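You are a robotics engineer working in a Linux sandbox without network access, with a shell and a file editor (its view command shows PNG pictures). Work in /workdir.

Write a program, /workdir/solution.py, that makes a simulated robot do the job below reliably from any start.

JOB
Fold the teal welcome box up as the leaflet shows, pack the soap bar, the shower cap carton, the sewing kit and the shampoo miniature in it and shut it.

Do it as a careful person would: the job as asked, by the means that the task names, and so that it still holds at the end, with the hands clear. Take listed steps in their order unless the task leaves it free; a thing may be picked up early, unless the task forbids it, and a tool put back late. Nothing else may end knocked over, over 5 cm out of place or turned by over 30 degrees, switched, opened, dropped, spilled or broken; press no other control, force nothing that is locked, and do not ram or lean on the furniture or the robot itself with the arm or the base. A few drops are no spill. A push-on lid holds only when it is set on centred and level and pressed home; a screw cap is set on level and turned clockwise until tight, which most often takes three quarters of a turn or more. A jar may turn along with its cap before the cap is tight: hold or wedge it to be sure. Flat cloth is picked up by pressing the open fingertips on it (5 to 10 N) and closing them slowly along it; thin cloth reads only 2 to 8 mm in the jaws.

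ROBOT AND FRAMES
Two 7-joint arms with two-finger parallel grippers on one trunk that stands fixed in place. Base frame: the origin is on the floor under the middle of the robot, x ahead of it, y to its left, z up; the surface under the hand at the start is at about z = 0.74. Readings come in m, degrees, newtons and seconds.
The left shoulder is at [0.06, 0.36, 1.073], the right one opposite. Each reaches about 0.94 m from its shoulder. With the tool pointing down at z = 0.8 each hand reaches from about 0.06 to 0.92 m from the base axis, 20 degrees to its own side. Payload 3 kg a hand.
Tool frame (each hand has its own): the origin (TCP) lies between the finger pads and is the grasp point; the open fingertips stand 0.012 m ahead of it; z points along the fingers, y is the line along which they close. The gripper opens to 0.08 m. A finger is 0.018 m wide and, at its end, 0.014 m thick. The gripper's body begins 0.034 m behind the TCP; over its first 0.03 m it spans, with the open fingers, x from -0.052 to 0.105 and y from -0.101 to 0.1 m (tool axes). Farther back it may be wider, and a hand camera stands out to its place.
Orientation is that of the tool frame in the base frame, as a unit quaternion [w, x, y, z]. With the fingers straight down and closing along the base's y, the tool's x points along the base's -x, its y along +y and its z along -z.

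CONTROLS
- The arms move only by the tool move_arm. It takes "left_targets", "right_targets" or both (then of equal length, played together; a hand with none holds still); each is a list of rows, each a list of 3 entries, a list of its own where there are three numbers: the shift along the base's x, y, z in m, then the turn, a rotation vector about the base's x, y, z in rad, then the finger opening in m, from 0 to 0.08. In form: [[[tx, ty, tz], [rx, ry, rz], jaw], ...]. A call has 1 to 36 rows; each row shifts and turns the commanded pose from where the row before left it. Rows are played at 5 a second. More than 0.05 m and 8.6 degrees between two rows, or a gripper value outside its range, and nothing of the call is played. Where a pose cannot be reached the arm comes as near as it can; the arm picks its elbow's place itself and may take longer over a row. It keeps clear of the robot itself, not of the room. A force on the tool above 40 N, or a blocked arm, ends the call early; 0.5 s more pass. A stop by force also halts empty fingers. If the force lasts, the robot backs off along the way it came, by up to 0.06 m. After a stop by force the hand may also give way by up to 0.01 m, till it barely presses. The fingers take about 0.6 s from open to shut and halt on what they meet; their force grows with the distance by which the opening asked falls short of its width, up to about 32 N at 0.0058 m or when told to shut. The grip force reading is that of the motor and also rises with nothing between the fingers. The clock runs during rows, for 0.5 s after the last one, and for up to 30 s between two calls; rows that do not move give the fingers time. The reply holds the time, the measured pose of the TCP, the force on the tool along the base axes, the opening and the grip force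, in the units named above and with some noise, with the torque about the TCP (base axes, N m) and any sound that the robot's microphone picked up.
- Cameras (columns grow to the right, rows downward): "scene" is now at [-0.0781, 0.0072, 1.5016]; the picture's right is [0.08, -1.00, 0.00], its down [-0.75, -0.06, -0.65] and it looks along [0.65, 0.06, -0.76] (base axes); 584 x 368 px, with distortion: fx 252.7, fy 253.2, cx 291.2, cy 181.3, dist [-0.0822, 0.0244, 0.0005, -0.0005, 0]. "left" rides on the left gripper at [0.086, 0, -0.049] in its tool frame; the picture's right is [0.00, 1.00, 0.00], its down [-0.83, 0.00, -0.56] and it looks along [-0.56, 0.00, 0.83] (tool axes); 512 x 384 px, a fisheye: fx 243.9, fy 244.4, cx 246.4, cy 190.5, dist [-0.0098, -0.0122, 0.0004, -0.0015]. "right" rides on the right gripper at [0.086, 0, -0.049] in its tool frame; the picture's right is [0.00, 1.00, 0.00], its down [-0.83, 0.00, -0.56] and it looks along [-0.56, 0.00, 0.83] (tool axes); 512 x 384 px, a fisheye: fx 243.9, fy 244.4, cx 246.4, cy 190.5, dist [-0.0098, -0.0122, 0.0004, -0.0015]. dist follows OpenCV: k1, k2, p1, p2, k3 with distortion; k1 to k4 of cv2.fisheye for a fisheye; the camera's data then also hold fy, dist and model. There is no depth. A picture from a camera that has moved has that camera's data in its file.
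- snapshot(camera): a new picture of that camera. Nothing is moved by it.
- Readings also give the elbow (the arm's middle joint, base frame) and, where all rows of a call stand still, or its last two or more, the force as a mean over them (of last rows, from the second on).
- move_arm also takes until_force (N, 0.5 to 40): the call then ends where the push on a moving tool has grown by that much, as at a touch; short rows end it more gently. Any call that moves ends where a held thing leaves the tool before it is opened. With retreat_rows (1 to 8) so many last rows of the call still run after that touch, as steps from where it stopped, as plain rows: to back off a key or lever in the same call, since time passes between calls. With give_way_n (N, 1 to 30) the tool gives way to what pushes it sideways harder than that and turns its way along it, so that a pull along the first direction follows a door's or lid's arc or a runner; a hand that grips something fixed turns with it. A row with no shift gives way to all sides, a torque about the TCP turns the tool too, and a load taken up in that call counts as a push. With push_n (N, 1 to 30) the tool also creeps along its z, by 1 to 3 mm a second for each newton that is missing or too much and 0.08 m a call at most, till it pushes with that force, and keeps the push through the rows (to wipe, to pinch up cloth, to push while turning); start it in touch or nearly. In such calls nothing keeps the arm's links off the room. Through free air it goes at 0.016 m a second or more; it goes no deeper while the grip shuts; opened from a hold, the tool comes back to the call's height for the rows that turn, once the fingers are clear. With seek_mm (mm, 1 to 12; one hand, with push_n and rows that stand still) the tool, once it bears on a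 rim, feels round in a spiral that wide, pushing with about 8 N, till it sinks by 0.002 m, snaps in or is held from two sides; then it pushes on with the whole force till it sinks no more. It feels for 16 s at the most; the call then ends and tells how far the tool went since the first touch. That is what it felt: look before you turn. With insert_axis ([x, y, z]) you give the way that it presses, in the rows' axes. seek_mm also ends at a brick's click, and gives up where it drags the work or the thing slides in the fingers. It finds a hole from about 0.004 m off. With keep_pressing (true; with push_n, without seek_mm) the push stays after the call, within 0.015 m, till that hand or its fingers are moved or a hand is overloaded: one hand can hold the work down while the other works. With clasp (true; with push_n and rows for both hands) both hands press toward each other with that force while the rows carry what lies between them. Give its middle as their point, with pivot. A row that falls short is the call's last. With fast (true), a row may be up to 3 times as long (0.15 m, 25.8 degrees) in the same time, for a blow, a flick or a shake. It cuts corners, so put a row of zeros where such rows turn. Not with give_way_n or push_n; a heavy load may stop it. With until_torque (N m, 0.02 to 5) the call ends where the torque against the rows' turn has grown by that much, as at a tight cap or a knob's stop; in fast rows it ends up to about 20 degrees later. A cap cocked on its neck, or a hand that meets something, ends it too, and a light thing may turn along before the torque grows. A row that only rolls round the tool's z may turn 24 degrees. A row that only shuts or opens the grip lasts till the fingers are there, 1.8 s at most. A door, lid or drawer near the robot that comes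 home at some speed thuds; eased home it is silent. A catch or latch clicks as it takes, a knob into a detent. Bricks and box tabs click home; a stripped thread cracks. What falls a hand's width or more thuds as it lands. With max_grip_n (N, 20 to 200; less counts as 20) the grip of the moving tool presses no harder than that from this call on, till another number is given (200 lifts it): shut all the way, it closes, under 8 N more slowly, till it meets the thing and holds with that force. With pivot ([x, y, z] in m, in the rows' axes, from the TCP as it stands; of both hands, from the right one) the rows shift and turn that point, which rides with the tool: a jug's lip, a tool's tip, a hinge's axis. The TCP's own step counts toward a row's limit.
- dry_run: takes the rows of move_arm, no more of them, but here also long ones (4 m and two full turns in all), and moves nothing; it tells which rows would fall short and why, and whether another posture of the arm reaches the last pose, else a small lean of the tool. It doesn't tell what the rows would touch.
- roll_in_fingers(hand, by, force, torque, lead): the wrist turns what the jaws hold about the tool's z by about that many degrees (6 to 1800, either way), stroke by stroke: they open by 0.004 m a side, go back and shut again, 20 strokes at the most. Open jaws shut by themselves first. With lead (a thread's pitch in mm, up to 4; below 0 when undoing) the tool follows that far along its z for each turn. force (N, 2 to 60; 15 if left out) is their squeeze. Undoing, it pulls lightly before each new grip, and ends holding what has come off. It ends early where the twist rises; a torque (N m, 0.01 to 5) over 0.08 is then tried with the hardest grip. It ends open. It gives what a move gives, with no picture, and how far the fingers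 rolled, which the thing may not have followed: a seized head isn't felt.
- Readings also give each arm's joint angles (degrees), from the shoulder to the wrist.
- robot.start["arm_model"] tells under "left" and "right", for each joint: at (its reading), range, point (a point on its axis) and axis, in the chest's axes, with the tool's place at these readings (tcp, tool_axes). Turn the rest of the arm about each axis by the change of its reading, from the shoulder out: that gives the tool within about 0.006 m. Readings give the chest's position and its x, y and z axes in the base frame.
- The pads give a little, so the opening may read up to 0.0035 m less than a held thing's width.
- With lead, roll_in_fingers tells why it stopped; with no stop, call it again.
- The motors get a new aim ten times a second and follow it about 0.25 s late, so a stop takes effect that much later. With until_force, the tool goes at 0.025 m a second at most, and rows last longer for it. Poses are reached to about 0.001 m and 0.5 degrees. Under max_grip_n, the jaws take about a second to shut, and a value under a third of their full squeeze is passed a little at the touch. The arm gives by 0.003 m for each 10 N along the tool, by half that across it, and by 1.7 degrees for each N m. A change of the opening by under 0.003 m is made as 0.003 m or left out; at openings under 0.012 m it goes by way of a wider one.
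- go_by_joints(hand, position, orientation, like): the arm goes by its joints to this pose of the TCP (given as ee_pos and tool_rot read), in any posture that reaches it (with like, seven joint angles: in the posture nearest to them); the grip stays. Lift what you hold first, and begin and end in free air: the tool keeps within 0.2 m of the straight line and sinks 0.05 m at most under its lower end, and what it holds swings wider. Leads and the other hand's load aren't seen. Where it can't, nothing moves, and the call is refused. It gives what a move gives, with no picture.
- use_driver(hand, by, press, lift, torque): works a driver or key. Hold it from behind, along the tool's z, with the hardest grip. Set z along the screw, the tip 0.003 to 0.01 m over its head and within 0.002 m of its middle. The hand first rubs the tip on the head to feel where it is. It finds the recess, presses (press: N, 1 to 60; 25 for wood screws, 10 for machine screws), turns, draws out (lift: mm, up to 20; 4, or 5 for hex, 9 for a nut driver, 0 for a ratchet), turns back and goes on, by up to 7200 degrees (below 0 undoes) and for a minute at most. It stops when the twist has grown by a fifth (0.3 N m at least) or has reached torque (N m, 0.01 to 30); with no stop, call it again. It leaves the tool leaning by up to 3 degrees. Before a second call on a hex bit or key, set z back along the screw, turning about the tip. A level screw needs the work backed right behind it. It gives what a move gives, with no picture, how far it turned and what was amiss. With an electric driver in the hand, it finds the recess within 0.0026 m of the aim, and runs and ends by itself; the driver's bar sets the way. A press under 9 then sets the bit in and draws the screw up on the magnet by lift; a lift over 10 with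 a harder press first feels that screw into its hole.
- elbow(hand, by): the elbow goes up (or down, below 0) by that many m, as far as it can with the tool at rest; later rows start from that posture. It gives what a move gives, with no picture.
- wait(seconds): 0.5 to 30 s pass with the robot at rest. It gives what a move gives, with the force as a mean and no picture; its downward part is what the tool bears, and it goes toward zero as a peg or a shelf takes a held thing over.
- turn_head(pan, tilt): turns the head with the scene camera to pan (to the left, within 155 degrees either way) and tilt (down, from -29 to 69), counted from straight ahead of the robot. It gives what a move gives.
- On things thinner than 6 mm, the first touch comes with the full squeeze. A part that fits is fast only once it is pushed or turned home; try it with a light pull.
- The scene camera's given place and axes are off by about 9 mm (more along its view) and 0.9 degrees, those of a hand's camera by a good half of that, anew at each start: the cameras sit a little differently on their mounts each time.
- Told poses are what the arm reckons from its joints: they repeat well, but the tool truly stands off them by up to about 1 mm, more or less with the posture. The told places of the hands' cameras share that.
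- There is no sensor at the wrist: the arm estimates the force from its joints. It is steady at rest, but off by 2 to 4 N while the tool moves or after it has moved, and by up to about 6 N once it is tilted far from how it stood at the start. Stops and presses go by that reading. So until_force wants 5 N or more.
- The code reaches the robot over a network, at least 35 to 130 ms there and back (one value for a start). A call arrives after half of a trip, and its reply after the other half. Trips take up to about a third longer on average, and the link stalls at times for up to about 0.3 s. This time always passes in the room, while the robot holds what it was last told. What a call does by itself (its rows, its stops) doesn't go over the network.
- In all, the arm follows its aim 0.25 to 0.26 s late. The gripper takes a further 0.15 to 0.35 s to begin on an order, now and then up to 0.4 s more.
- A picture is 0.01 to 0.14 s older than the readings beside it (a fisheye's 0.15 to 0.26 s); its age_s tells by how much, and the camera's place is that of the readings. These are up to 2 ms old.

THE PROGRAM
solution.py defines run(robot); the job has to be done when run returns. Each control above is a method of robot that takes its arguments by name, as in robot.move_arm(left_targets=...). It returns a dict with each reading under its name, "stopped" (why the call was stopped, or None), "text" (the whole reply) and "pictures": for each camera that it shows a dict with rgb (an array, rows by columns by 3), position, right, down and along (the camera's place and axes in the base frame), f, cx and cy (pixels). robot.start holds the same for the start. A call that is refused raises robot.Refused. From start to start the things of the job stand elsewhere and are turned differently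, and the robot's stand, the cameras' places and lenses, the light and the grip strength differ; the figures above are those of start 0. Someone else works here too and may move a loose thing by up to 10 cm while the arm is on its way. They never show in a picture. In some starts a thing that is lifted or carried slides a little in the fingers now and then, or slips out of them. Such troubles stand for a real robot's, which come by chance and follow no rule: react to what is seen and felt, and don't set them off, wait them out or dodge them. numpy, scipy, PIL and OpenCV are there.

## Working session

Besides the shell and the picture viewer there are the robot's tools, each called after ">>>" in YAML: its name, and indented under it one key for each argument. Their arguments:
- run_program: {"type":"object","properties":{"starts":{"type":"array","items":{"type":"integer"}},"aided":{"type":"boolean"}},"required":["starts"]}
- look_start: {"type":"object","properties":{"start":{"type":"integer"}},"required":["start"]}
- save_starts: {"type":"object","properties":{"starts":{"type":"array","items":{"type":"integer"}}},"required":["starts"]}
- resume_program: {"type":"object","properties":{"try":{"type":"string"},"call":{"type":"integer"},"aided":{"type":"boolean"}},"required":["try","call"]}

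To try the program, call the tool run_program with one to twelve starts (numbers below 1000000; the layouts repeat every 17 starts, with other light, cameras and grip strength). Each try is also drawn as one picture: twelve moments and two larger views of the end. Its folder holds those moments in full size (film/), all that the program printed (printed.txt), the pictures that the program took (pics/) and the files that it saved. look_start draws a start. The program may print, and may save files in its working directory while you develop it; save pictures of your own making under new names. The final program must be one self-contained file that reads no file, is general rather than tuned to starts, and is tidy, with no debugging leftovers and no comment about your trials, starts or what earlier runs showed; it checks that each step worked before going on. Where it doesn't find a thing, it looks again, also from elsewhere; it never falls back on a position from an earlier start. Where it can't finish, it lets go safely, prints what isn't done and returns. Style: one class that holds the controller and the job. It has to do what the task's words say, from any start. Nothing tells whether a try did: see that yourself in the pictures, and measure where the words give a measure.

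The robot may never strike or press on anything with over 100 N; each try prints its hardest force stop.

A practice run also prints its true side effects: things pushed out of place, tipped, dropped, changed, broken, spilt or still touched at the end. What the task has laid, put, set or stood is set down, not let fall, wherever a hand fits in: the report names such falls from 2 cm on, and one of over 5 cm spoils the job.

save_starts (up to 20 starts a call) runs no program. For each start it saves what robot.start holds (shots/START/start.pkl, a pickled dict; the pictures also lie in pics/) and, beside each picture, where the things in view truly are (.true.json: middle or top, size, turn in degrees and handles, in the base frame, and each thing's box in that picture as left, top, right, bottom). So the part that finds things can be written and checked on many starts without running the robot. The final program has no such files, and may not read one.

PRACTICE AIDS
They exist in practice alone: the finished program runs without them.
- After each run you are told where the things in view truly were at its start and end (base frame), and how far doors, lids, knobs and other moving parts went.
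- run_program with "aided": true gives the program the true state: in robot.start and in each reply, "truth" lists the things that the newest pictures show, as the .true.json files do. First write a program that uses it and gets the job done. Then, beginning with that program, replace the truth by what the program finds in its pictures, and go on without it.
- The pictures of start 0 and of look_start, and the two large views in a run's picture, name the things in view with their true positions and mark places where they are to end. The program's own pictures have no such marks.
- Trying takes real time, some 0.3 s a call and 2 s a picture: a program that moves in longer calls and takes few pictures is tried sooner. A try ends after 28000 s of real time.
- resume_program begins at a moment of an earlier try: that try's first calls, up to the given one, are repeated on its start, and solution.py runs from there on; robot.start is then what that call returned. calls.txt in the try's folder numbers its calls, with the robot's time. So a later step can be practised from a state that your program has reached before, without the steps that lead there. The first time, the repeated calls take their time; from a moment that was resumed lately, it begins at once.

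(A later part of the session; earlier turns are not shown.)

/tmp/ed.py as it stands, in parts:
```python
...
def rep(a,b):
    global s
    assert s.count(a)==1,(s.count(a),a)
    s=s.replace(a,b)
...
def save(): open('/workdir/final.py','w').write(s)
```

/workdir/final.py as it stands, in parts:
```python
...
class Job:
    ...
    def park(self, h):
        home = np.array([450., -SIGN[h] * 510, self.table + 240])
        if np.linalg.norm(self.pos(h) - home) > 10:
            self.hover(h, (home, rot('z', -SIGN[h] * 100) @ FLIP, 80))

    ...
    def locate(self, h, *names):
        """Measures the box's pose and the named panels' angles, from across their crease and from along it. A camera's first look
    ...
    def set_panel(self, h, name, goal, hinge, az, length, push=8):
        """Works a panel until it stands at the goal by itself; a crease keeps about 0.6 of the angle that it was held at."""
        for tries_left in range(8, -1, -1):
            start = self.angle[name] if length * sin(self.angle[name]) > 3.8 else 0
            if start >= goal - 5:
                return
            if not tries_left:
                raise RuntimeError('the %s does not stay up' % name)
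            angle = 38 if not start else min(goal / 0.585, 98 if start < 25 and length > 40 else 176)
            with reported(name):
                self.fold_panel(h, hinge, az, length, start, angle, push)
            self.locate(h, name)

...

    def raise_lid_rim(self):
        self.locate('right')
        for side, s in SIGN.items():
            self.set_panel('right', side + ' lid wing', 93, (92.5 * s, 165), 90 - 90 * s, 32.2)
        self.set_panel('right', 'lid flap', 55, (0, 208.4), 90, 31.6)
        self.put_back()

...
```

View /tmp/t.png

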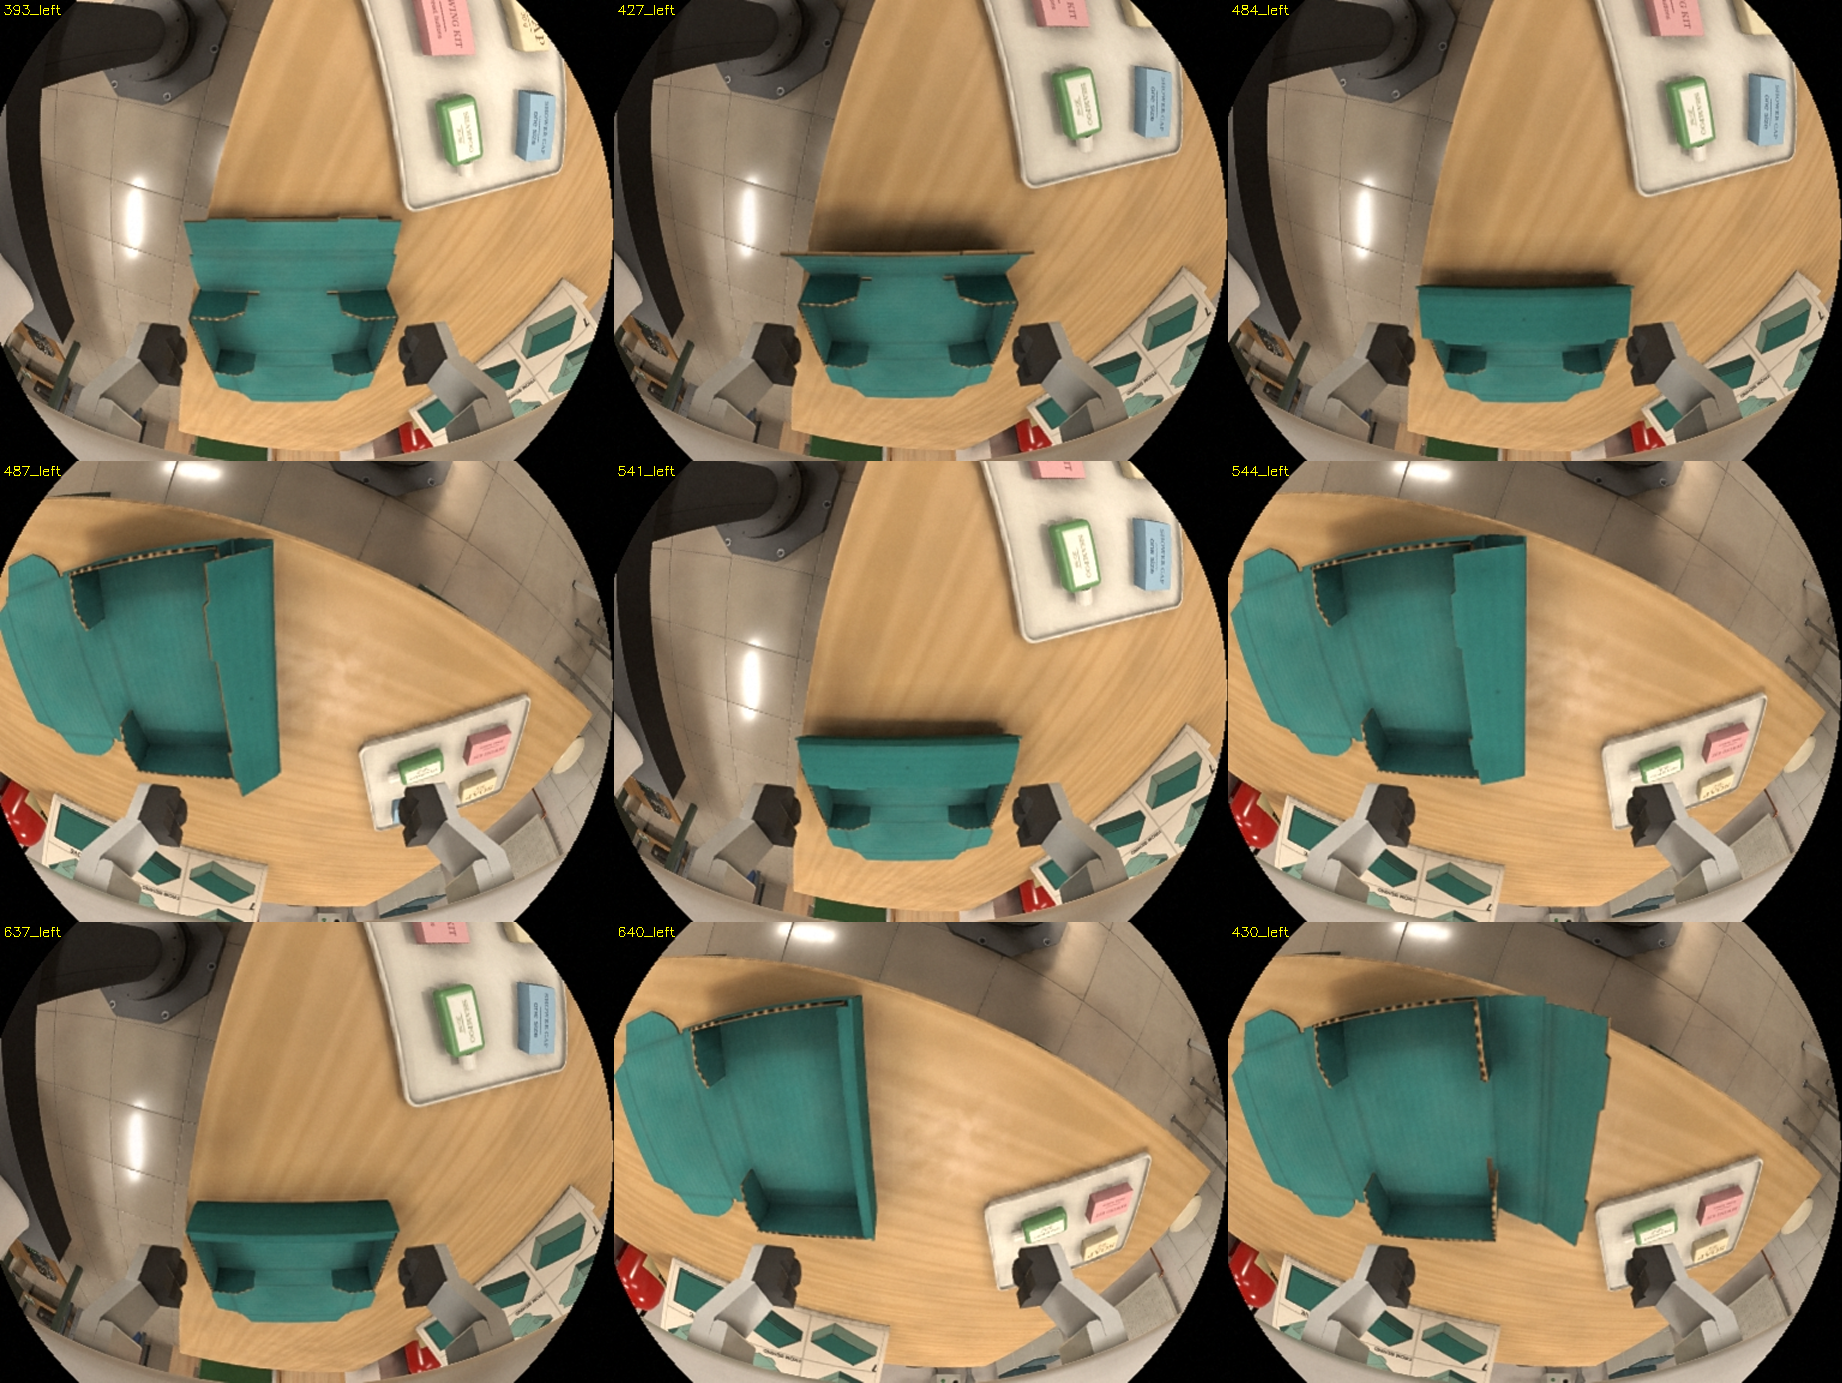

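```bash
cd /workdir; for d in runs/086_start100 runs/086_start101; do echo $d; sed -n '/== roll_front/,/== raise_lid_rim/p' $d/log.txt | cut -c1-170; done; for d in runs/084_start* runs/086_start*; do echo -n "$d "; grep -c "lock_.pin" $d/log.txt; done
```

```text
runs/086_start100
== roll_front #315
#357 L18 l 2 ok 592 5/0 531,-193,201 [ 0.3 -0.2  0.2] WT=10/4 IW=0/8  <<<
#390 L19 l 2 ok 579 6/0 532,-194,201 [-0.1 -0.6  0.1] FW=32/30 WT=12/6 IW=0/10  <<<
#403 Traise.fol:866 L [   0.2 -160.5   40.1] F[-2 -2  1] w13.4 g0 | IW=10
#405 Traise.fol:867 L [  0.6 -48.6  58.7] F[-2 -3  3] w13.2 g0 | lfe=92 rfe=92 FW=91 WT=36 IW=22 BW=2
#407 Traise.fol:868 L [  0.4 -40.9  46.6] F[-2 -4  9] w13.4 g0 | lfe=101 rfe=100 WT=69 IW=19 BW=-0
#409 Tstrad.pin:889 L [  0.7 -51.   46.6] F[-1  2  5] w42.7 g1 | lfe=88 rfe=89 FW=82 WT=76
#411 Tstrad.pin:889 L [  1.1 -50.2  40.6] F[-3  0  5] w45.8 g1 | FW=84 WT=79
#413 Tstrad.pin:889 L [  0.9 -46.3  34.7] F[-1  0  5] w40.3 g0 | lfe=92 FW=86 WT=87
#415 Tstrad.pin:889 L [  0.9 -45.   27.9] F[-2  0  5] w36.5 g0 | rfe=91 FW=88 WT=97
#422 Tstrad.pin:889 L [  0.8 -45.7  22.8] F[ 0 -2  9] w32.3 g3 | lfe=90 rfe=90 WT=98 IW=31
#424 Tstrad.pin:889 L [  0.2 -44.9  16.6] F[ 1 -3  8] w32.6 g4 | FW=90 IW=40
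   ! #425 stopped in row 3 (left hand): the held thing left the tool; the commanded pose is now the measured o
#427 Tlock_.pin:910 L [ -0.4 -45.1   8.8] F[-1  1  4] w31.0 g2 | IW=50
#429 Tlock_.pin:910 L [ -0.2 -46.9   5.7] F[0 0 4] w26.8 g4 | FW=88 IW=56
   ! #430 stopped in row 3 (left hand): the held thing left the tool; the commanded pose is now the measured o
#432 Tlock_.pin:910 L [ -0.5 -48.7   5.2] F[0 0 3] w23.8 g7 | WT=94 IW=65
#434 Tlock_.pin:910 L [ -0.2 -50.8   5. ] F[-1  1  4] w20.9 g8 | WT=86 IW=77
   ! #435 stopped in row 3 (left hand): the held thing left the tool; the commanded pose is now the measured o
#437 Tlock_.pin:910 L [ -0.2 -52.7   4.5] F[0 0 0] w14.5 g2 | WT=72 IW=100
   ! #438 stopped in row 4 (left hand): the held thing left the tool; the commanded pose is now the measured o
#440 Tlock_.pin:910 L [ -0.5 -54.8   4.6] F[ 0 -1  2] w12.1 g6 | IW=105
#442 Tlock_.pin:910 L [  0.3 -56.1   4.5] F[-1  1  2] w9.0 g40 | FW=90 WT=70 IW=110
#444 Tlock_.gri:916 L [  0.3 -56.1   4.4] F[-1  0  2] w15.2 g2 | WT=74 IW=98
#447 Tlock_.gri:918 L [  0.4 -55.7  12.7] F[-1  0  0] w9.2 g20 | IW=108
#449 Tlock_.pin:921 L [  0.1 -55.7   7.3] F[-1  0  1] w9.2 g20 | 
#451 Tlock_.pin:921 L [  0.2 -54.9   7.1] F[0 1 3] w9.5 g20 | WT=75 IW=105
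   ! #452 heard: click, click
#453 Tlock_.pin:921 L [ -0.5 -54.7   6.6] F[0 1 5] w10.6 g20 | WT=79 IW=101
#456 Tlock_.gri:923 L [ -0.1 -55.5  10.9] F[-2  1  1] w80.1 g0 | IW=100
== raise_lid_rim #456
runs/086_start101
== roll_front #352
#393 L19 l 2 ok 615 4/0 499,-171,200 [-0.4 -1.7 -0.1] WT=7/8  
#436 L20 l 2 ok 616 4/0 499,-171,200 [-0.4 -1.6 -0.3] WT=13/15  
#469 L21 l 2 ok 625 5/0 500,-173,200 [-0.4 -2.8 -0.1] FW=29/28 WT=15/17  
#480 Traise.fol:866 L [   0.  -160.4   39. ] F[ 0 -2  0] w13.4 g0 | 
#482 Traise.fol:867 L [  0.5 -49.1  59.8] F[-1 -6  5] w12.7 g0 | RS=88 lfe=90 rfe=90 FW=91 WT=45 IW=11 BW=3
#484 Traise.fol:868 L [  0.4 -42.3  45.2] F[ 0 -5  5] w12.7 g0 | WT=77 BW=-0
#486 Tstrad.pin:889 L [  0.5 -52.4  46.2] F[1 1 4] w43.0 g1 | rfe=89 FW=82 WT=85 IW=9
#488 Tstrad.pin:889 L [  0.7 -52.   41. ] F[-1  0  4] w46.1 g0 | FW=84 WT=86
#490 Tstrad.pin:889 L [  0.5 -47.6  35. ] F[ 0 -1  5] w40.3 g0 | RS=90 FW=86 WT=94
#492 Tstrad.pin:889 L [  0.2 -46.1  29.1] F[-1  0  7] w36.5 g0 | WT=98 IW=16
#499 Tstrad.pin:889 L [  0.1 -46.2  22.1] F[-2 -1  7] w33.4 g0 | IW=31
#501 Tstrad.pin:889 L [  0.  -45.7  16.3] F[-1 -1  6] w34.1 g2 | FW=88 IW=39
#503 Tlock_.pin:910 L [ -0.1 -46.4  11. ] F[-1 -4  6] w32.2 g3 | IW=46
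#505 Tlock_.pin:910 L [  0.7 -48.2   5.9] F[-1 -3  5] w29.0 g4 | IW=52
#507 Tlock_.pin:910 L [  0.5 -50.4   4.2] F[ 0 -1  1] w25.2 g4 | IW=59
#509 Tlock_.pin:910 L [  0.4 -52.5   4.2] F[0 0 1] w24.2 g13 | WT=97 IW=61
#511 Tlock_.pin:910 L [  0.3 -54.6   4.4] F[-1  1  2] w19.7 g9 | WT=83 IW=82
#513 Tlock_.pin:910 L [  0.2 -56.5   4.6] F[0 1 2] w14.9 g9 | WT=73 IW=98
#515 Tlock_.pin:910 L [  0.6 -57.3   4.4] F[-1  0  0] w9.1 g24 | FW=90 WT=71 IW=109
#517 Tlock_.gri:916 L [  0.6 -57.3   4.5] F[-1  0  0] w17.3 g0 | 
#520 Tlock_.gri:918 L [  0.2 -57.7  12.7] F[ 0 -1  0] w9.4 g20 | 
#522 Tlock_.pin:921 L [  0.1 -56.8  12.8] F[ 0 -4 12] w9.4 g21 | 
#524 Tlock_.pin:921 L [  0.  -56.4  12.4] F[ 1 -5 14] w9.6 g21 | WT=76 IW=104
   ! #525 heard: click, click
#526 Tlock_.pin:921 L [ -0.1 -56.3  12.1] F[ 0 -5 15] w10.8 g23 | WT=80 IW=101
#529 Tlock_.gri:923 L [ -0.  -57.6  11.5] F[ 0 -1  1] w79.9 g0 | IW=99
== raise_lid_rim #529
runs/084_start85 11
runs/084_start86 10
runs/084_start87 10
runs/084_start88 11
runs/084_start89 7
runs/084_start90 10
runs/084_start91 10
runs/084_start92 13
runs/084_start93 10
runs/084_start94 10
runs/084_start95 13
runs/084_start96 11
runs/086_start100 10
runs/086_start101 10
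runs/086_start107 11
runs/086_start109 11
runs/086_start110 11
runs/086_start111 10
runs/086_start112 10
runs/086_start113 13
runs/086_start115 13
runs/086_start116 11
runs/086_start97 7
runs/086_start99 13
```

```bash
cd /workdir; for d in runs/084_start92 runs/084_start95 runs/086_start113 runs/086_start115 runs/086_start99 runs/086_start97 runs/084_start89; do echo $d; sed -n '/== roll_front/,/== raise_lid_rim/p' $d/log.txt | grep -v "held thing" | awk '/ L[0-9]+ /{last=$0} /Tlock_|heard/{if(last){print last; last=""}; print}' | cut -c1-130 | sed -n '1p;6,40p'; done
```

```text
runs/084_start92
#393 L17 l 2 ok 531 5/0 550,-207,200 [-0.8 -1.6 -0.2] FW=30/29 WT=16/17  
#440 Tlock_.pin:895 L [ -0.3 -52.8   4.7] F[1 1 0] w14.4 g6 | FW=89 WT=73 IW=99
#443 Tlock_.pin:895 L [ -0.  -54.5   4.3] F[0 1 1] w11.3 g0 | WT=71 IW=106
#445 Tlock_.pin:895 L [  0.2 -55.8   5.5] F[1 0 3] w9.4 g31 | IW=110
#447 Tlock_.gri:901 L [  0.3 -55.9   5.4] F[1 1 0] w15.6 g2 | WT=74 IW=97
#450 Tlock_.gri:903 L [  0.3 -56.   12.7] F[ 1  1 -1] w9.4 g20 | WT=72 IW=108
#452 Tlock_.pin:906 L [ -0.3 -56.1   7.3] F[ 1  0 -1] w9.4 g19 | 
#454 Tlock_.pin:906 L [ -0.5 -55.8   7.1] F[-1  0  2] w9.4 g20 | FW=90 WT=75 IW=105
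#456 Tlock_.pin:906 L [ -0.2 -54.5   6.5] F[1 1 5] w10.5 g19 | WT=78 IW=102
#458 Tlock_.pin:906 L [ -0.3 -54.6   7.2] F[ 1 -2  6] w11.3 g20 | 
#460 Tlock_.gri:901 L [ -0.4 -53.3   8.7] F[1 1 0] w16.4 g0 | IW=101
#463 Tlock_.gri:903 L [  0.2 -56.4  13.2] F[1 0 0] w9.4 g20 | 
#465 Tlock_.pin:906 L [ -0.4 -55.2  12.9] F[ 2 -4 12] w9.4 g20 | 
   ! #466 heard: click, click
#467 Tlock_.pin:906 L [ -0.7 -55.1  12.6] F[ 2 -2 11] w9.7 g20 | WT=80
#470 Tlock_.gri:908 L [ -0.4 -56.8  10.6] F[1 0 1] w80.0 g0 | IW=99
runs/084_start95
#331 L15 l 2 ok 570 3/0 532,-196,201 [ 0.7 -1.2  0.3] FW=31/30 WT=13/10  
#376 Tlock_.pin:895 L [ -0.2 -52.4   4.6] F[1 1 1] w18.2 g9 | WT=80 IW=87
#378 Tlock_.pin:895 L [  0.1 -54.6   4.7] F[ 1  2 -1] w14.2 g8 | WT=73 IW=100
#380 Tlock_.pin:895 L [ -0.  -55.8   4.5] F[ 1  1 -1] w9.2 g28 | WT=71 IW=109
#382 Tlock_.gri:901 L [ -0.1 -55.9   4.4] F[ 1  1 -1] w16.2 g2 | WT=74 IW=96
#385 Tlock_.gri:903 L [  0.  -56.1  12.6] F[ 1  2 -1] w9.2 g15 | WT=72 IW=108
#387 Tlock_.pin:906 L [ -0.3 -56.1   7. ] F[0 2 0] w9.2 g14 | 
#389 Tlock_.pin:906 L [ -0.3 -55.7   7. ] F[2 1 2] w9.2 g15 | rfe=90 FW=90 WT=75 IW=106
#391 Tlock_.pin:906 L [ -0.4 -54.9   7.5] F[1 1 4] w10.2 g17 | WT=79 IW=102 BW=2
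#393 Tlock_.pin:906 L [ -0.8 -54.5   7.4] F[2 0 7] w11.6 g18 | 
#395 Tlock_.gri:901 L [ -0.5 -54.6   7.2] F[2 1 1] w16.8 g0 | BW=0
#398 Tlock_.gri:903 L [ -0.8 -56.2  13.4] F[2 2 0] w9.6 g19 | 
#400 Tlock_.pin:906 L [ -0.8 -56.   13. ] F[ 2 -2 11] w9.6 g18 | 
   ! #401 heard: click, click
#402 Tlock_.pin:906 L [ -1.  -54.7  12.5] F[ 3 -5 14] w9.6 g17 | WT=80 IW=100
#405 Tlock_.gri:908 L [ -0.8 -56.3  10.8] F[0 3 0] w79.5 g0 | IW=99
runs/086_start113
#404 L18 l 2 ok 620 5/0 533,-198,201 [ 0.4 -1.2  0.2] FW=29/28 WT=16/17  
#448 Tlock_.pin:910 L [  0.  -52.7   4.8] F[ 1 -1  2] w16.7 g4 | WT=76 IW=93
#450 Tlock_.pin:910 L [  0.1 -55.    4.8] F[1 0 2] w13.3 g9 | WT=71 IW=103
#452 Tlock_.pin:910 L [ -0.4 -56.5   4.5] F[ 1 -1  1] w9.2 g38 | IW=110
#454 Tlock_.gri:916 L [ -0.4 -56.5   4.5] F[ 2 -1  1] w15.6 g2 | WT=74 IW=97
#457 Tlock_.gri:918 L [ -0.3 -56.   12.6] F[1 1 1] w9.2 g19 | WT=72 IW=108
#459 Tlock_.pin:921 L [ -0.1 -56.2   6.7] F[1 1 1] w9.2 g19 | 
#461 Tlock_.pin:921 L [ -0.2 -55.1   6.5] F[1 2 3] w9.5 g19 | FW=90 WT=74 IW=106
#463 Tlock_.pin:921 L [ -0.4 -54.8   8.1] F[1 2 6] w9.9 g21 | WT=77 IW=104 BW=2
#465 Tlock_.pin:921 L [ -0.7 -54.6   8.1] F[ 2 -2  9] w11.2 g22 | 
#467 Tlock_.gri:916 L [ -0.7 -54.2   9.7] F[ 2 -2  0] w17.0 g0 | IW=102 BW=-0
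#470 Tlock_.gri:918 L [  0.1 -56.7   7.1] F[ 1 -1  0] w9.5 g24 | WT=79
#472 Tlock_.pin:921 L [  0.  -55.9   7.2] F[ 1 -3 11] w9.5 g24 | 
   ! #473 heard: click, click
#474 Tlock_.pin:921 L [ -0.3 -55.6   6.7] F[ 2 -6 13] w9.5 g19 | 
#477 Tlock_.gri:923 L [  0.8 -57.3   4.9] F[2 0 0] w79.9 g0 | IW=99
runs/086_start115
#412 L17 l 2 ok 620 4/0 516,-214,-160 [-0.7 -1.6 -0.2] FW=31/29 WT=15/17  
#457 Tlock_.pin:910 L [  0.1 -52.7   4.3] F[-1 -1  0] w16.2 g0 | WT=70 IW=108
#459 Tlock_.pin:910 L [  0.  -54.3   4.2] F[-1 -1  0] w12.2 g0 | 
#461 Tlock_.pin:910 L [  0.  -55.8   5. ] F[-1 -1  0] w9.2 g27 | FW=90 IW=109
#463 Tlock_.gri:916 L [  0.1 -55.9   4.9] F[-1 -2  0] w16.4 g3 | WT=74 IW=96
#466 Tlock_.gri:918 L [ -0.  -56.1  13.2] F[ 0 -1 -1] w9.2 g18 | WT=72 IW=108
#468 Tlock_.pin:921 L [ -0.  -56.3   6.9] F[ 0  0 -1] w9.2 g18 | 
#470 Tlock_.pin:921 L [  0.5 -55.9   6.6] F[ 0 -1  0] w9.4 g16 | lfe=90 WT=75 IW=106
#472 Tlock_.pin:921 L [  0.1 -54.9   7.3] F[0 0 3] w10.4 g16 | WT=79 IW=102
#474 Tlock_.pin:921 L [ -0.6 -54.1   7.5] F[0 0 6] w11.4 g17 | BW=2
#476 Tlock_.gri:916 L [ -0.7 -52.5  10.1] F[0 0 1] w17.4 g0 | IW=100 BW=-0
#479 Tlock_.gri:918 L [ -0.  -56.1  13.2] F[ 0 -1  0] w9.6 g18 | WT=80
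#481 Tlock_.pin:921 L [ -0.5 -55.   13.2] F[ 2 -4 11] w9.6 g18 | 
   ! #482 heard: click, click
#483 Tlock_.pin:921 L [ -0.8 -54.4  12.7] F[ 4 -5 12] w9.8 g16 | 
#486 Tlock_.gri:923 L [ -0.1 -55.8  11. ] F[ 1 -1 -1] w80.0 g0 | 
runs/086_start99
#439 L18 l 2 ok 627 5/0 530,-194,200 [-0.4 -2.1 -0.7] FW=30/28 WT=15/17  
#484 Tlock_.pin:910 L [ -0.1 -53.    4.6] F[-3  0 -1] w17.0 g7 | WT=77 IW=92
#487 Tlock_.pin:910 L [  0.3 -54.6   5.1] F[-1 -1 -2] w12.4 g0 | FW=89 WT=71 IW=106
#489 Tlock_.pin:910 L [ -0.3 -55.7   5.2] F[-2  0 -2] w9.2 g33 | IW=110
#491 Tlock_.gri:916 L [ -0.3 -55.6   5.2] F[-2  0 -2] w16.6 g3 | WT=74 IW=96
#494 Tlock_.gri:918 L [  0.1 -55.7  13.2] F[-1  0 -1] w9.2 g21 | WT=72 IW=108
#496 Tlock_.pin:921 L [  0.1 -55.7   6.9] F[-1  0 -2] w9.2 g22 | 
#498 Tlock_.pin:921 L [ -0.2 -55.4   6.9] F[-1  2  0] w9.2 g22 | WT=75 IW=106
#500 Tlock_.pin:921 L [ -0.4 -54.7   8. ] F[-2  0  2] w10.1 g21 | WT=78 IW=102 BW=2
#502 Tlock_.pin:921 L [ -0.4 -54.3   8.2] F[-2 -4  6] w11.3 g21 | 
#504 Tlock_.gri:916 L [ -0.5 -53.   10.2] F[-3  0 -1] w17.0 g0 | BW=-0
#507 Tlock_.gri:918 L [  0.6 -58.2   7.2] F[ 0 -1 -2] w9.5 g22 | 
#509 Tlock_.pin:921 L [  0.2 -56.6   7.1] F[ 2 -5 10] w9.5 g21 | 
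   ! #510 heard: click, click
#511 Tlock_.pin:921 L [  0.1 -56.8   6.8] F[ 3 -4 10] w9.7 g22 | 
#514 Tlock_.gri:923 L [  0.  -58.1   5. ] F[ 1 -1 -2] w80.0 g0 | IW=99
runs/086_start97
#396 L17 l 2 ok 566 4/0 540,-191,-160 [-0.  0.  0.] FW=29/28 WT=15/17  
   ! #440 heard: click, click
#441 Tlock_.pin:910 L [ -0.1 -52.8   4.3] F[ 0 -1  1] w15.6 g0 | WT=81 IW=98
#443 Tlock_.pin:910 L [ -0.1 -55.3   4.5] F[ 1 -1 -1] w11.6 g0 | 
#445 Tlock_.pin:910 L [  0.1 -55.9   4.9] F[ 0  0 -1] w9.5 g28 | 
#448 Tlock_.gri:923 L [ -0.1 -55.6  11.6] F[-1 -2 -1] w79.6 g0 | 
runs/084_start89
#370 L15 l 2 ok 611 6/0 548,-190,200 [0.4 0.2 0. ] FW=30/29 WT=16/16  
#414 Tlock_.pin:895 L [ -0.4 -53.1   4.5] F[-1  1  2] w18.0 g6 | WT=79 IW=89
   ! #416 heard: click, click
#417 Tlock_.pin:895 L [ -0.3 -55.    4.3] F[0 0 1] w12.3 g0 | WT=81 IW=98
#419 Tlock_.pin:895 L [  0.4 -55.7   5.2] F[-1  0  0] w9.5 g23 | 
#422 Tlock_.gri:908 L [  0.5 -56.2  11.2] F[ 0  1 -1] w80.0 g0 | 
```

```bash
cd /workdir; cat /tmp/ed.py; cat use.sh; python3 - <<'E'
exec(open('/tmp/ed.py').read())
rep("""    def raise_lid_rim(self):
        self.locate('right')""","""    def raise_lid_rim(self):
        self.park('left')
        self.locate('right')""")
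rep("""            angle = 38 if not start else min(goal / 0.585, 98 if start < 25 and length > 40 else 176)""",
"""            angle = 38 if not start else 98 if start < 25 and length > 40 else (goal + 4 * (start > 0.8 * goal)) / 0.585""")
save()
E
diff final.py solution.py; ./use.sh dev; python3 fake.py 5 2>&1 | tail -3
```

```text
s=open('/workdir/final.py').read()
def rep(a,b):
    global s
    assert s.count(a)==1,(s.count(a),a)
    s=s.replace(a,b)
def between(a,b,new):
    global s
    i=s.index(a); k=s.index(b,i); s=s[:i]+new+s[k:]
def save(): open('/workdir/final.py','w').write(s)
#!/bin/bash
# use.sh dev|final : makes solution.py from final.py
cd /workdir
if [ "$1" = dev ]; then sed '$d' final.py > solution.py; printf "    import sys\n    sys.path.insert(0, '/workdir')\n    import dev\n    dev.main(Job, robot)\n" >> solution.py; else cp final.py solution.py; fi
747c747
<             angle = 38 if not start else 98 if start < 25 and length > 40 else (goal + 4 * (start > 0.8 * goal)) / 0.585
---
>             angle = 38 if not start else min(goal / 0.585, 98 if start < 25 and length > 40 else 176)
1186d1185
<         self.park('left')
5 The box is folded, packed and shut.
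end #827 0.0 real 7
| . . . |LS . . |LS . . |LS . . |RS . . |RS . . |RS r-180/0/0 . | l-180/0/0 . . |lbe,rbe . . |lfe,rfe . . |WT . . |FW,WT . . | . . |lw r180/0/0 . |lw r180/0/0 . |rw . . |rw . . |FLAP . . |FLAP . . . . . . . . . . . . . . | l-180/0/0 . |BW,LID l-180/0/0 l0/-22/0 |BW,LID l-180/0/0 l0/-22/0
```

>>> run_program:
  starts: [124,120,126,129,130,131,132,133,134,135,136,141]
  aided: true

```text
start 124: the program ran to its end; ended at 1608 s after 888 calls; force stops 0; side effects: none; picture: runs/088_start124/film.png
truly, at the start (base frame, m): teal welcome box middle [0.605, -0.351, 0.741], turned -9.0 degrees; soap bar middle [0.594, 0.169, 0.752], turned -49.0 degrees; teal welcome box inside top [0.605, -0.35, 0.743], turned -9.0 degrees; shower cap carton middle [0.651, 0.094, 0.752], turned -58.0 degrees; sewing kit middle [0.527, 0.118, 0.752], turned -56.0 degrees; shampoo miniature middle [0.582, 0.044, 0.752], turned -47.0 degrees; teal welcome box front wall middle [0.592, -0.43, 0.741], turned to -0.0 degrees (shut 90.0, open 0.0); teal welcome box wall top middle [0.588, -0.453, 0.741], turned to 0.0 degrees (shut 90.0, open 0.0); teal welcome box back wall middle [0.618, -0.272, 0.741], turned to -0.0 degrees (shut 90.0, open 0.0); teal welcome box left side middle [0.489, -0.332, 0.741], turned to 0.0 degrees (shut 90.0, open 0.0); teal welcome box inner wall middle [0.584, -0.477, 0.741], turned to 0.0 degrees (shut 90.0, open 0.0); teal welcome box right side middle [0.721, -0.37, 0.741], turned to 0.0 degrees (shut 90.0, open 0.0); teal welcome box left front ear middle [0.476, -0.413, 0.741], turned to -0.0 degrees (shut 90.0, open 0.0); teal welcome box left back ear middle [0.503, -0.254, 0.741], turned to 0.0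 degrees (shut 90.0, open 0.0); teal welcome box right front ear middle [0.707, -0.45, 0.741], turned to -0.0 degrees (shut 90.0, open 0.0); teal welcome box right back ear middle [0.733, -0.292, 0.741], turned to 0.0 degrees (shut 90.0, open 0.0)
truly, at the end (base frame, m): teal welcome box middle [0.534, -0.196, 0.741], turned -161.0 degrees; teal welcome box inside top [0.534, -0.198, 0.743], turned -161.0 degrees; teal welcome box back wall middle [0.553, -0.253, 0.762], turned to 86.9 degrees (shut 90.0, open 0.0); teal welcome box right side middle [0.443, -0.227, 0.762], turned to 90.2 degrees (shut 90.0, open 0.0); teal welcome box lid middle [0.536, -0.203, 0.782], turned to 93.1 degrees (shut 90.0, open 0.0); teal welcome box wall top middle [0.516, -0.143, 0.783], turned to 88.2 degrees (shut 90.0, open 0.0); teal welcome box lid flap middle [0.518, -0.151, 0.766], turned to 84.6 degrees (shut 90.0, open 0.0); teal welcome box inner wall middle [0.517, -0.146, 0.763], turned to 92.4 degrees (shut 90.0, open 0.0); teal welcome box front wall middle [0.515, -0.14, 0.762], turned to 89.4 degrees (shut 90.0, open 0.0); teal welcome box left lid wing middle [0.621, -0.171, 0.768], turned to 95.8 degrees (shut 90.0, open 0.0); teal welcome box left side middle [0.625, -0.165, 0.762], turned to 90.1 degrees (shut 90.0, open 0.0)
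truly, parts that move: teal welcome box front wall turns from 90 (shut) to 0 (open) degrees: -0 at the start, -0.4 to 90.7 on the way, 89.4 at the end; teal welcome box wall top turns from 90 (shut) to 0 (open) degrees: 0 at the start, -0.2 to 98.4 on the way, 88.2 at the end; teal welcome box back wall turns from 90 (shut) to 0 (open) degrees: -0 at the start, -0 to 90.6 on the way, 86.9 at the end; teal welcome box left side turns from 90 (shut) to 0 (open) degrees: 0 at the start, 0 to 151.8 on the way, 90.1 at the end; teal welcome box inner wall turns from 90 (shut) to 0 (open) degrees: 0 at the start, -0.3 to 109.3 on the way, 92.4 at the end; teal welcome box right side turns from 90 (shut) to 0 (open) degrees: 0 at the start, 0 to 151.5 on the way, 90.2 at the end; teal welcome box left front ear turns from 90 (shut) to 0 (open) degrees: -0 at the start, -49.8 to 145.4 on the way, 89.5 at the end; teal welcome box left back ear turns from 90 (shut) to 0 (open) degrees: 0 at the start, -49.7 to 143.3 on the way, 89.3 at the end

start 120: the program ran to its end; ended at 1743 s after 1020 calls; force stops 0; side effects: none; picture: runs/088_start120/film.png
truly, at the start (base frame, m): teal welcome box middle [0.646, -0.239, 0.741], turned 21.0 degrees; soap bar middle [0.66, 0.212, 0.752], turned 107.0 degrees; teal welcome box inside top [0.646, -0.238, 0.743], turned 21.0 degrees; shower cap carton middle [0.639, 0.303, 0.752], turned 98.0 degrees; sewing kit middle [0.742, 0.231, 0.752], turned 100.0 degrees; shampoo miniature middle [0.722, 0.321, 0.752], turned 109.0 degrees; teal welcome box left lid wing middle [0.49, -0.131, 0.741], turned to 0.0 degrees (shut 90.0, open 0.0); teal welcome box left back ear middle [0.509, -0.207, 0.741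], turned to 0.0 degrees (shut 90.0, open 0.0); teal welcome box lid middle [0.591, -0.095, 0.741], turned to -0.0 degrees (shut 90.0, open 0.0); teal welcome box back wall middle [0.618, -0.165, 0.741], turned to -0.0 degrees (shut 90.0, open 0.0); teal welcome box left side middle [0.537, -0.281, 0.741], turned to 0.0 degrees (shut 90.0, open 0.0); teal welcome box lid flap middle [0.566, -0.03, 0.741], turned to -0.0 degrees (shut 90.0, open 0.0); amenity tray middle [0.691, 0.267, 0.745], turned 103.0 degrees; teal welcome box left front ear middle [0.566, -0.357, 0.741], turned to -0.0 degrees (shut 90.0, open 0.0); teal welcome box right lid wing middle [0.69, -0.055, 0.741], turned to 0.0 degrees (shut 90.0, open 0.0); teal welcome box right back ear middle [0.727, -0.124, 0.741], turned to 0.0 degrees (shut 90.0, open 0.0)
truly, at the end (base frame, m): teal welcome box middle [0.54, -0.191, 0.741], turned -160.0 degrees; teal welcome box inside top [0.54, -0.192, 0.743], turned -160.0 degrees; teal welcome box right lid wing middle [0.456, -0.226, 0.768], turned to 96.3 degrees (shut 90.0, open 0.0); teal welcome box back wall middle [0.56, -0.247, 0.762], turned to 86.9 degrees (shut 90.0, open 0.0); teal welcome box right side middle [0.449, -0.224, 0.762], turned to 90.2 degrees (shut 90.0, open 0.0); teal welcome box lid middle [0.542, -0.197, 0.782], turned to 93.2 degrees (shut 90.0, open 0.0); amenity tray middle [0.691, 0.267, 0.745], turned 103.0 degrees; teal welcome box wall top middle [0.52, -0.138, 0.783], turned to 89.5 degrees (shut 90.0, open 0.0); teal welcome box lid flap middle [0.523, -0.145, 0.766], turned to 84.5 degrees (shut 90.0, open 0.0); teal welcome box inner wall middle [0.521, -0.141, 0.762], turned to 91.2 degrees (shut 90.0,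 open 0.0); teal welcome box front wall middle [0.519, -0.135, 0.762], turned to 89.3 degrees (shut 90.0, open 0.0); teal welcome box left lid wing middle [0.626, -0.164, 0.768], turned to 97.3 degrees (shut 90.0, open 0.0)
truly, parts that move: teal welcome box left lid wing turns from 90 (shut) to 0 (open) degrees: 0 at the start, 0 to 164.7 on the way, 97.3 at the end; teal welcome box left back ear turns from 90 (shut) to 0 (open) degrees: 0 at the start, -49.3 to 144.7 on the way, 89.3 at the end; teal welcome box lid turns from 90 (shut) to 0 (open) degrees: -0 at the start, -0.1 to 93.2 on the way, 93.2 at the end; teal welcome box back wall turns from 90 (shut) to 0 (open) degrees: -0 at the start, -0.4 to 90.6 on the way, 86.9 at the end; teal welcome box left side turns from 90 (shut) to 0 (open) degrees: 0 at the start, 0 to 151.7 on the way, 90.4 at the end; teal welcome box lid flap turns from 90 (shut) to 0 (open) degrees: -0 at the start, -0 to 98.3 on the way, 84.5 at the end; teal welcome box left front ear turns from 90 (shut) to 0 (open) degrees: -0 at the start, -49.3 to 142.4 on the way, 89.5 at the end; teal welcome box right lid wing turns from 90 (shut) to 0 (open) degrees: 0 at the start, 0 to 163.1 on the way, 96.3 at the end

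start 126: the program ran to its end; ended at 1929 s after 1154 calls; force stops 2, the hardest at 40 N; side effects: none; picture: runs/088_start126/film.png
truly, at the start (base frame, m): teal welcome box middle [0.565, -0.285, 0.741], turned -159.0 degrees; soap bar middle [0.578, 0.156, 0.752], turned -54.0 degrees; teal welcome box inside top [0.565, -0.287, 0.743], turned -159.0 degrees; shower cap carton middle [0.628, 0.076, 0.752], turned -63.0 degrees; sewing kit middle [0.507, 0.111, 0.752], turned -61.0 degrees; shampoo miniature middle [0.555, 0.032, 0.752], turned -52.0 degrees; amenity tray middle [0.566, 0.094, 0.745], turned -58.0 degrees; teal welcome box right front ear middle [0.426, -0.252, 0.741], turned to -0.0 degrees (shut 90.0, open 0.0); teal welcome box right side middle [0.456, -0.328, 0.741], turned to 0.0 degrees (shut 90.0, open 0.0); teal welcome box front wall middle [0.536, -0.211, 0.741], turned to -0.0 degrees (shut 90.0, open 0.0); teal welcome box wall top middle [0.527, -0.188, 0.741], turned to 0.0 degrees (shut 90.0, open 0.0); teal welcome box inner wall middle [0.519, -0.167, 0.741], turned to 0.0 degrees (shut 90.0, open 0.0); teal welcome box right back ear middle [0.485, -0.401, 0.741], turned to 0.0 degrees (shut 90.0, open 0.0); teal welcome box back wall middle [0.594, -0.359, 0.741], turned to -0.0 degrees (shut 90.0, open 0.0); teal welcome box left front ear middle [0.644, -0.167, 0.741], turned to -0.0 degrees (shut 90.0, open 0.0); teal welcome box left side middle [0.674, -0.242, 0.741], turned to 0.0 degrees (shut 90.0, open 0.0)
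truly, at the end (base frame, m): teal welcome box middle [0.549, -0.202, 0.741], turned -159.0 degrees; teal welcome box inside top [0.55, -0.204, 0.743], turned -159.0 degrees; teal welcome box right lid wing middle [0.466, -0.239, 0.768], turned to 95.3 degrees (shut 90.0, open 0.0); teal welcome box right side middle [0.459, -0.236, 0.762], turned to 89.8 degrees (shut 90.0, open 0.0); teal welcome box back wall middle [0.571, -0.259, 0.762], turned to 86.9 degrees (shut 90.0, open 0.0); teal welcome box lid middle [0.552, -0.209, 0.782], turned to 93.1 degrees (shut 90.0, open 0.0); teal welcome box wall top middle [0.53, -0.15, 0.783], turned to 88.2 degrees (shut 90.0, open 0.0); teal welcome box lid flap middle [0.532, -0.157, 0.766], turned to 84.6 degrees (shut 90.0, open 0.0); teal welcome box inner wall middle [0.531, -0.153, 0.763], turned to 92.4 degrees (shut 90.0, open 0.0); teal welcome box front wall middle [0.529, -0.147, 0.762], turned to 89.4 degrees (shut 90.0, open 0.0); teal welcome box left lid wing middle [0.636, -0.175, 0.768], turned to 96.4 degrees (shut 90.0, open 0.0); teal welcome box left side middle [0.64, -0.168, 0.762], turned to 90.3 degrees (shut 90.0, open 0.0)
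truly, parts that move: teal welcome box right front ear turns from 90 (shut) to 0 (open) degrees: -0 at the start, -76.4 to 147.8 on the way, 89.5 at the end; teal welcome box right side turns from 90 (shut) to 0 (open) degrees: 0 at the start, 0 to 159.9 on the way, 89.8 at the end; teal welcome box front wall turns from 90 (shut) to 0 (open) degrees: -0 at the start, -1.3 to 91 on the way, 89.4 at the end; teal welcome box wall top turns from 90 (shut) to 0 (open) degrees: 0 at the start, -0.2 to 98.3 on the way, 88.2 at the end; teal welcome box inner wall turns from 90 (shut) to 0 (open) degrees: 0 at the start, -0.1 to 110 on the way, 92.4 at the end; teal welcome box right back ear turns from 90 (shut) to 0 (open) degrees: 0 at the start, -76.3 to 143.7 on the way, 89.3 at the end; teal welcome box back wall turns from 90 (shut) to 0 (open) degrees: -0 at the start, -0.4 to 90.6 on the way, 86.9 at the end; teal welcome box left front ear turns from 90 (shut) to 0 (open) degrees: -0 at the start, -48.9 to 146.6 on the way, 89.5 at the end

start 129: the program ran to its end; ended at 1524 s after 897 calls; force stops 1, the hardest at 40 N; side effects: none; picture: runs/088_start129/film.png
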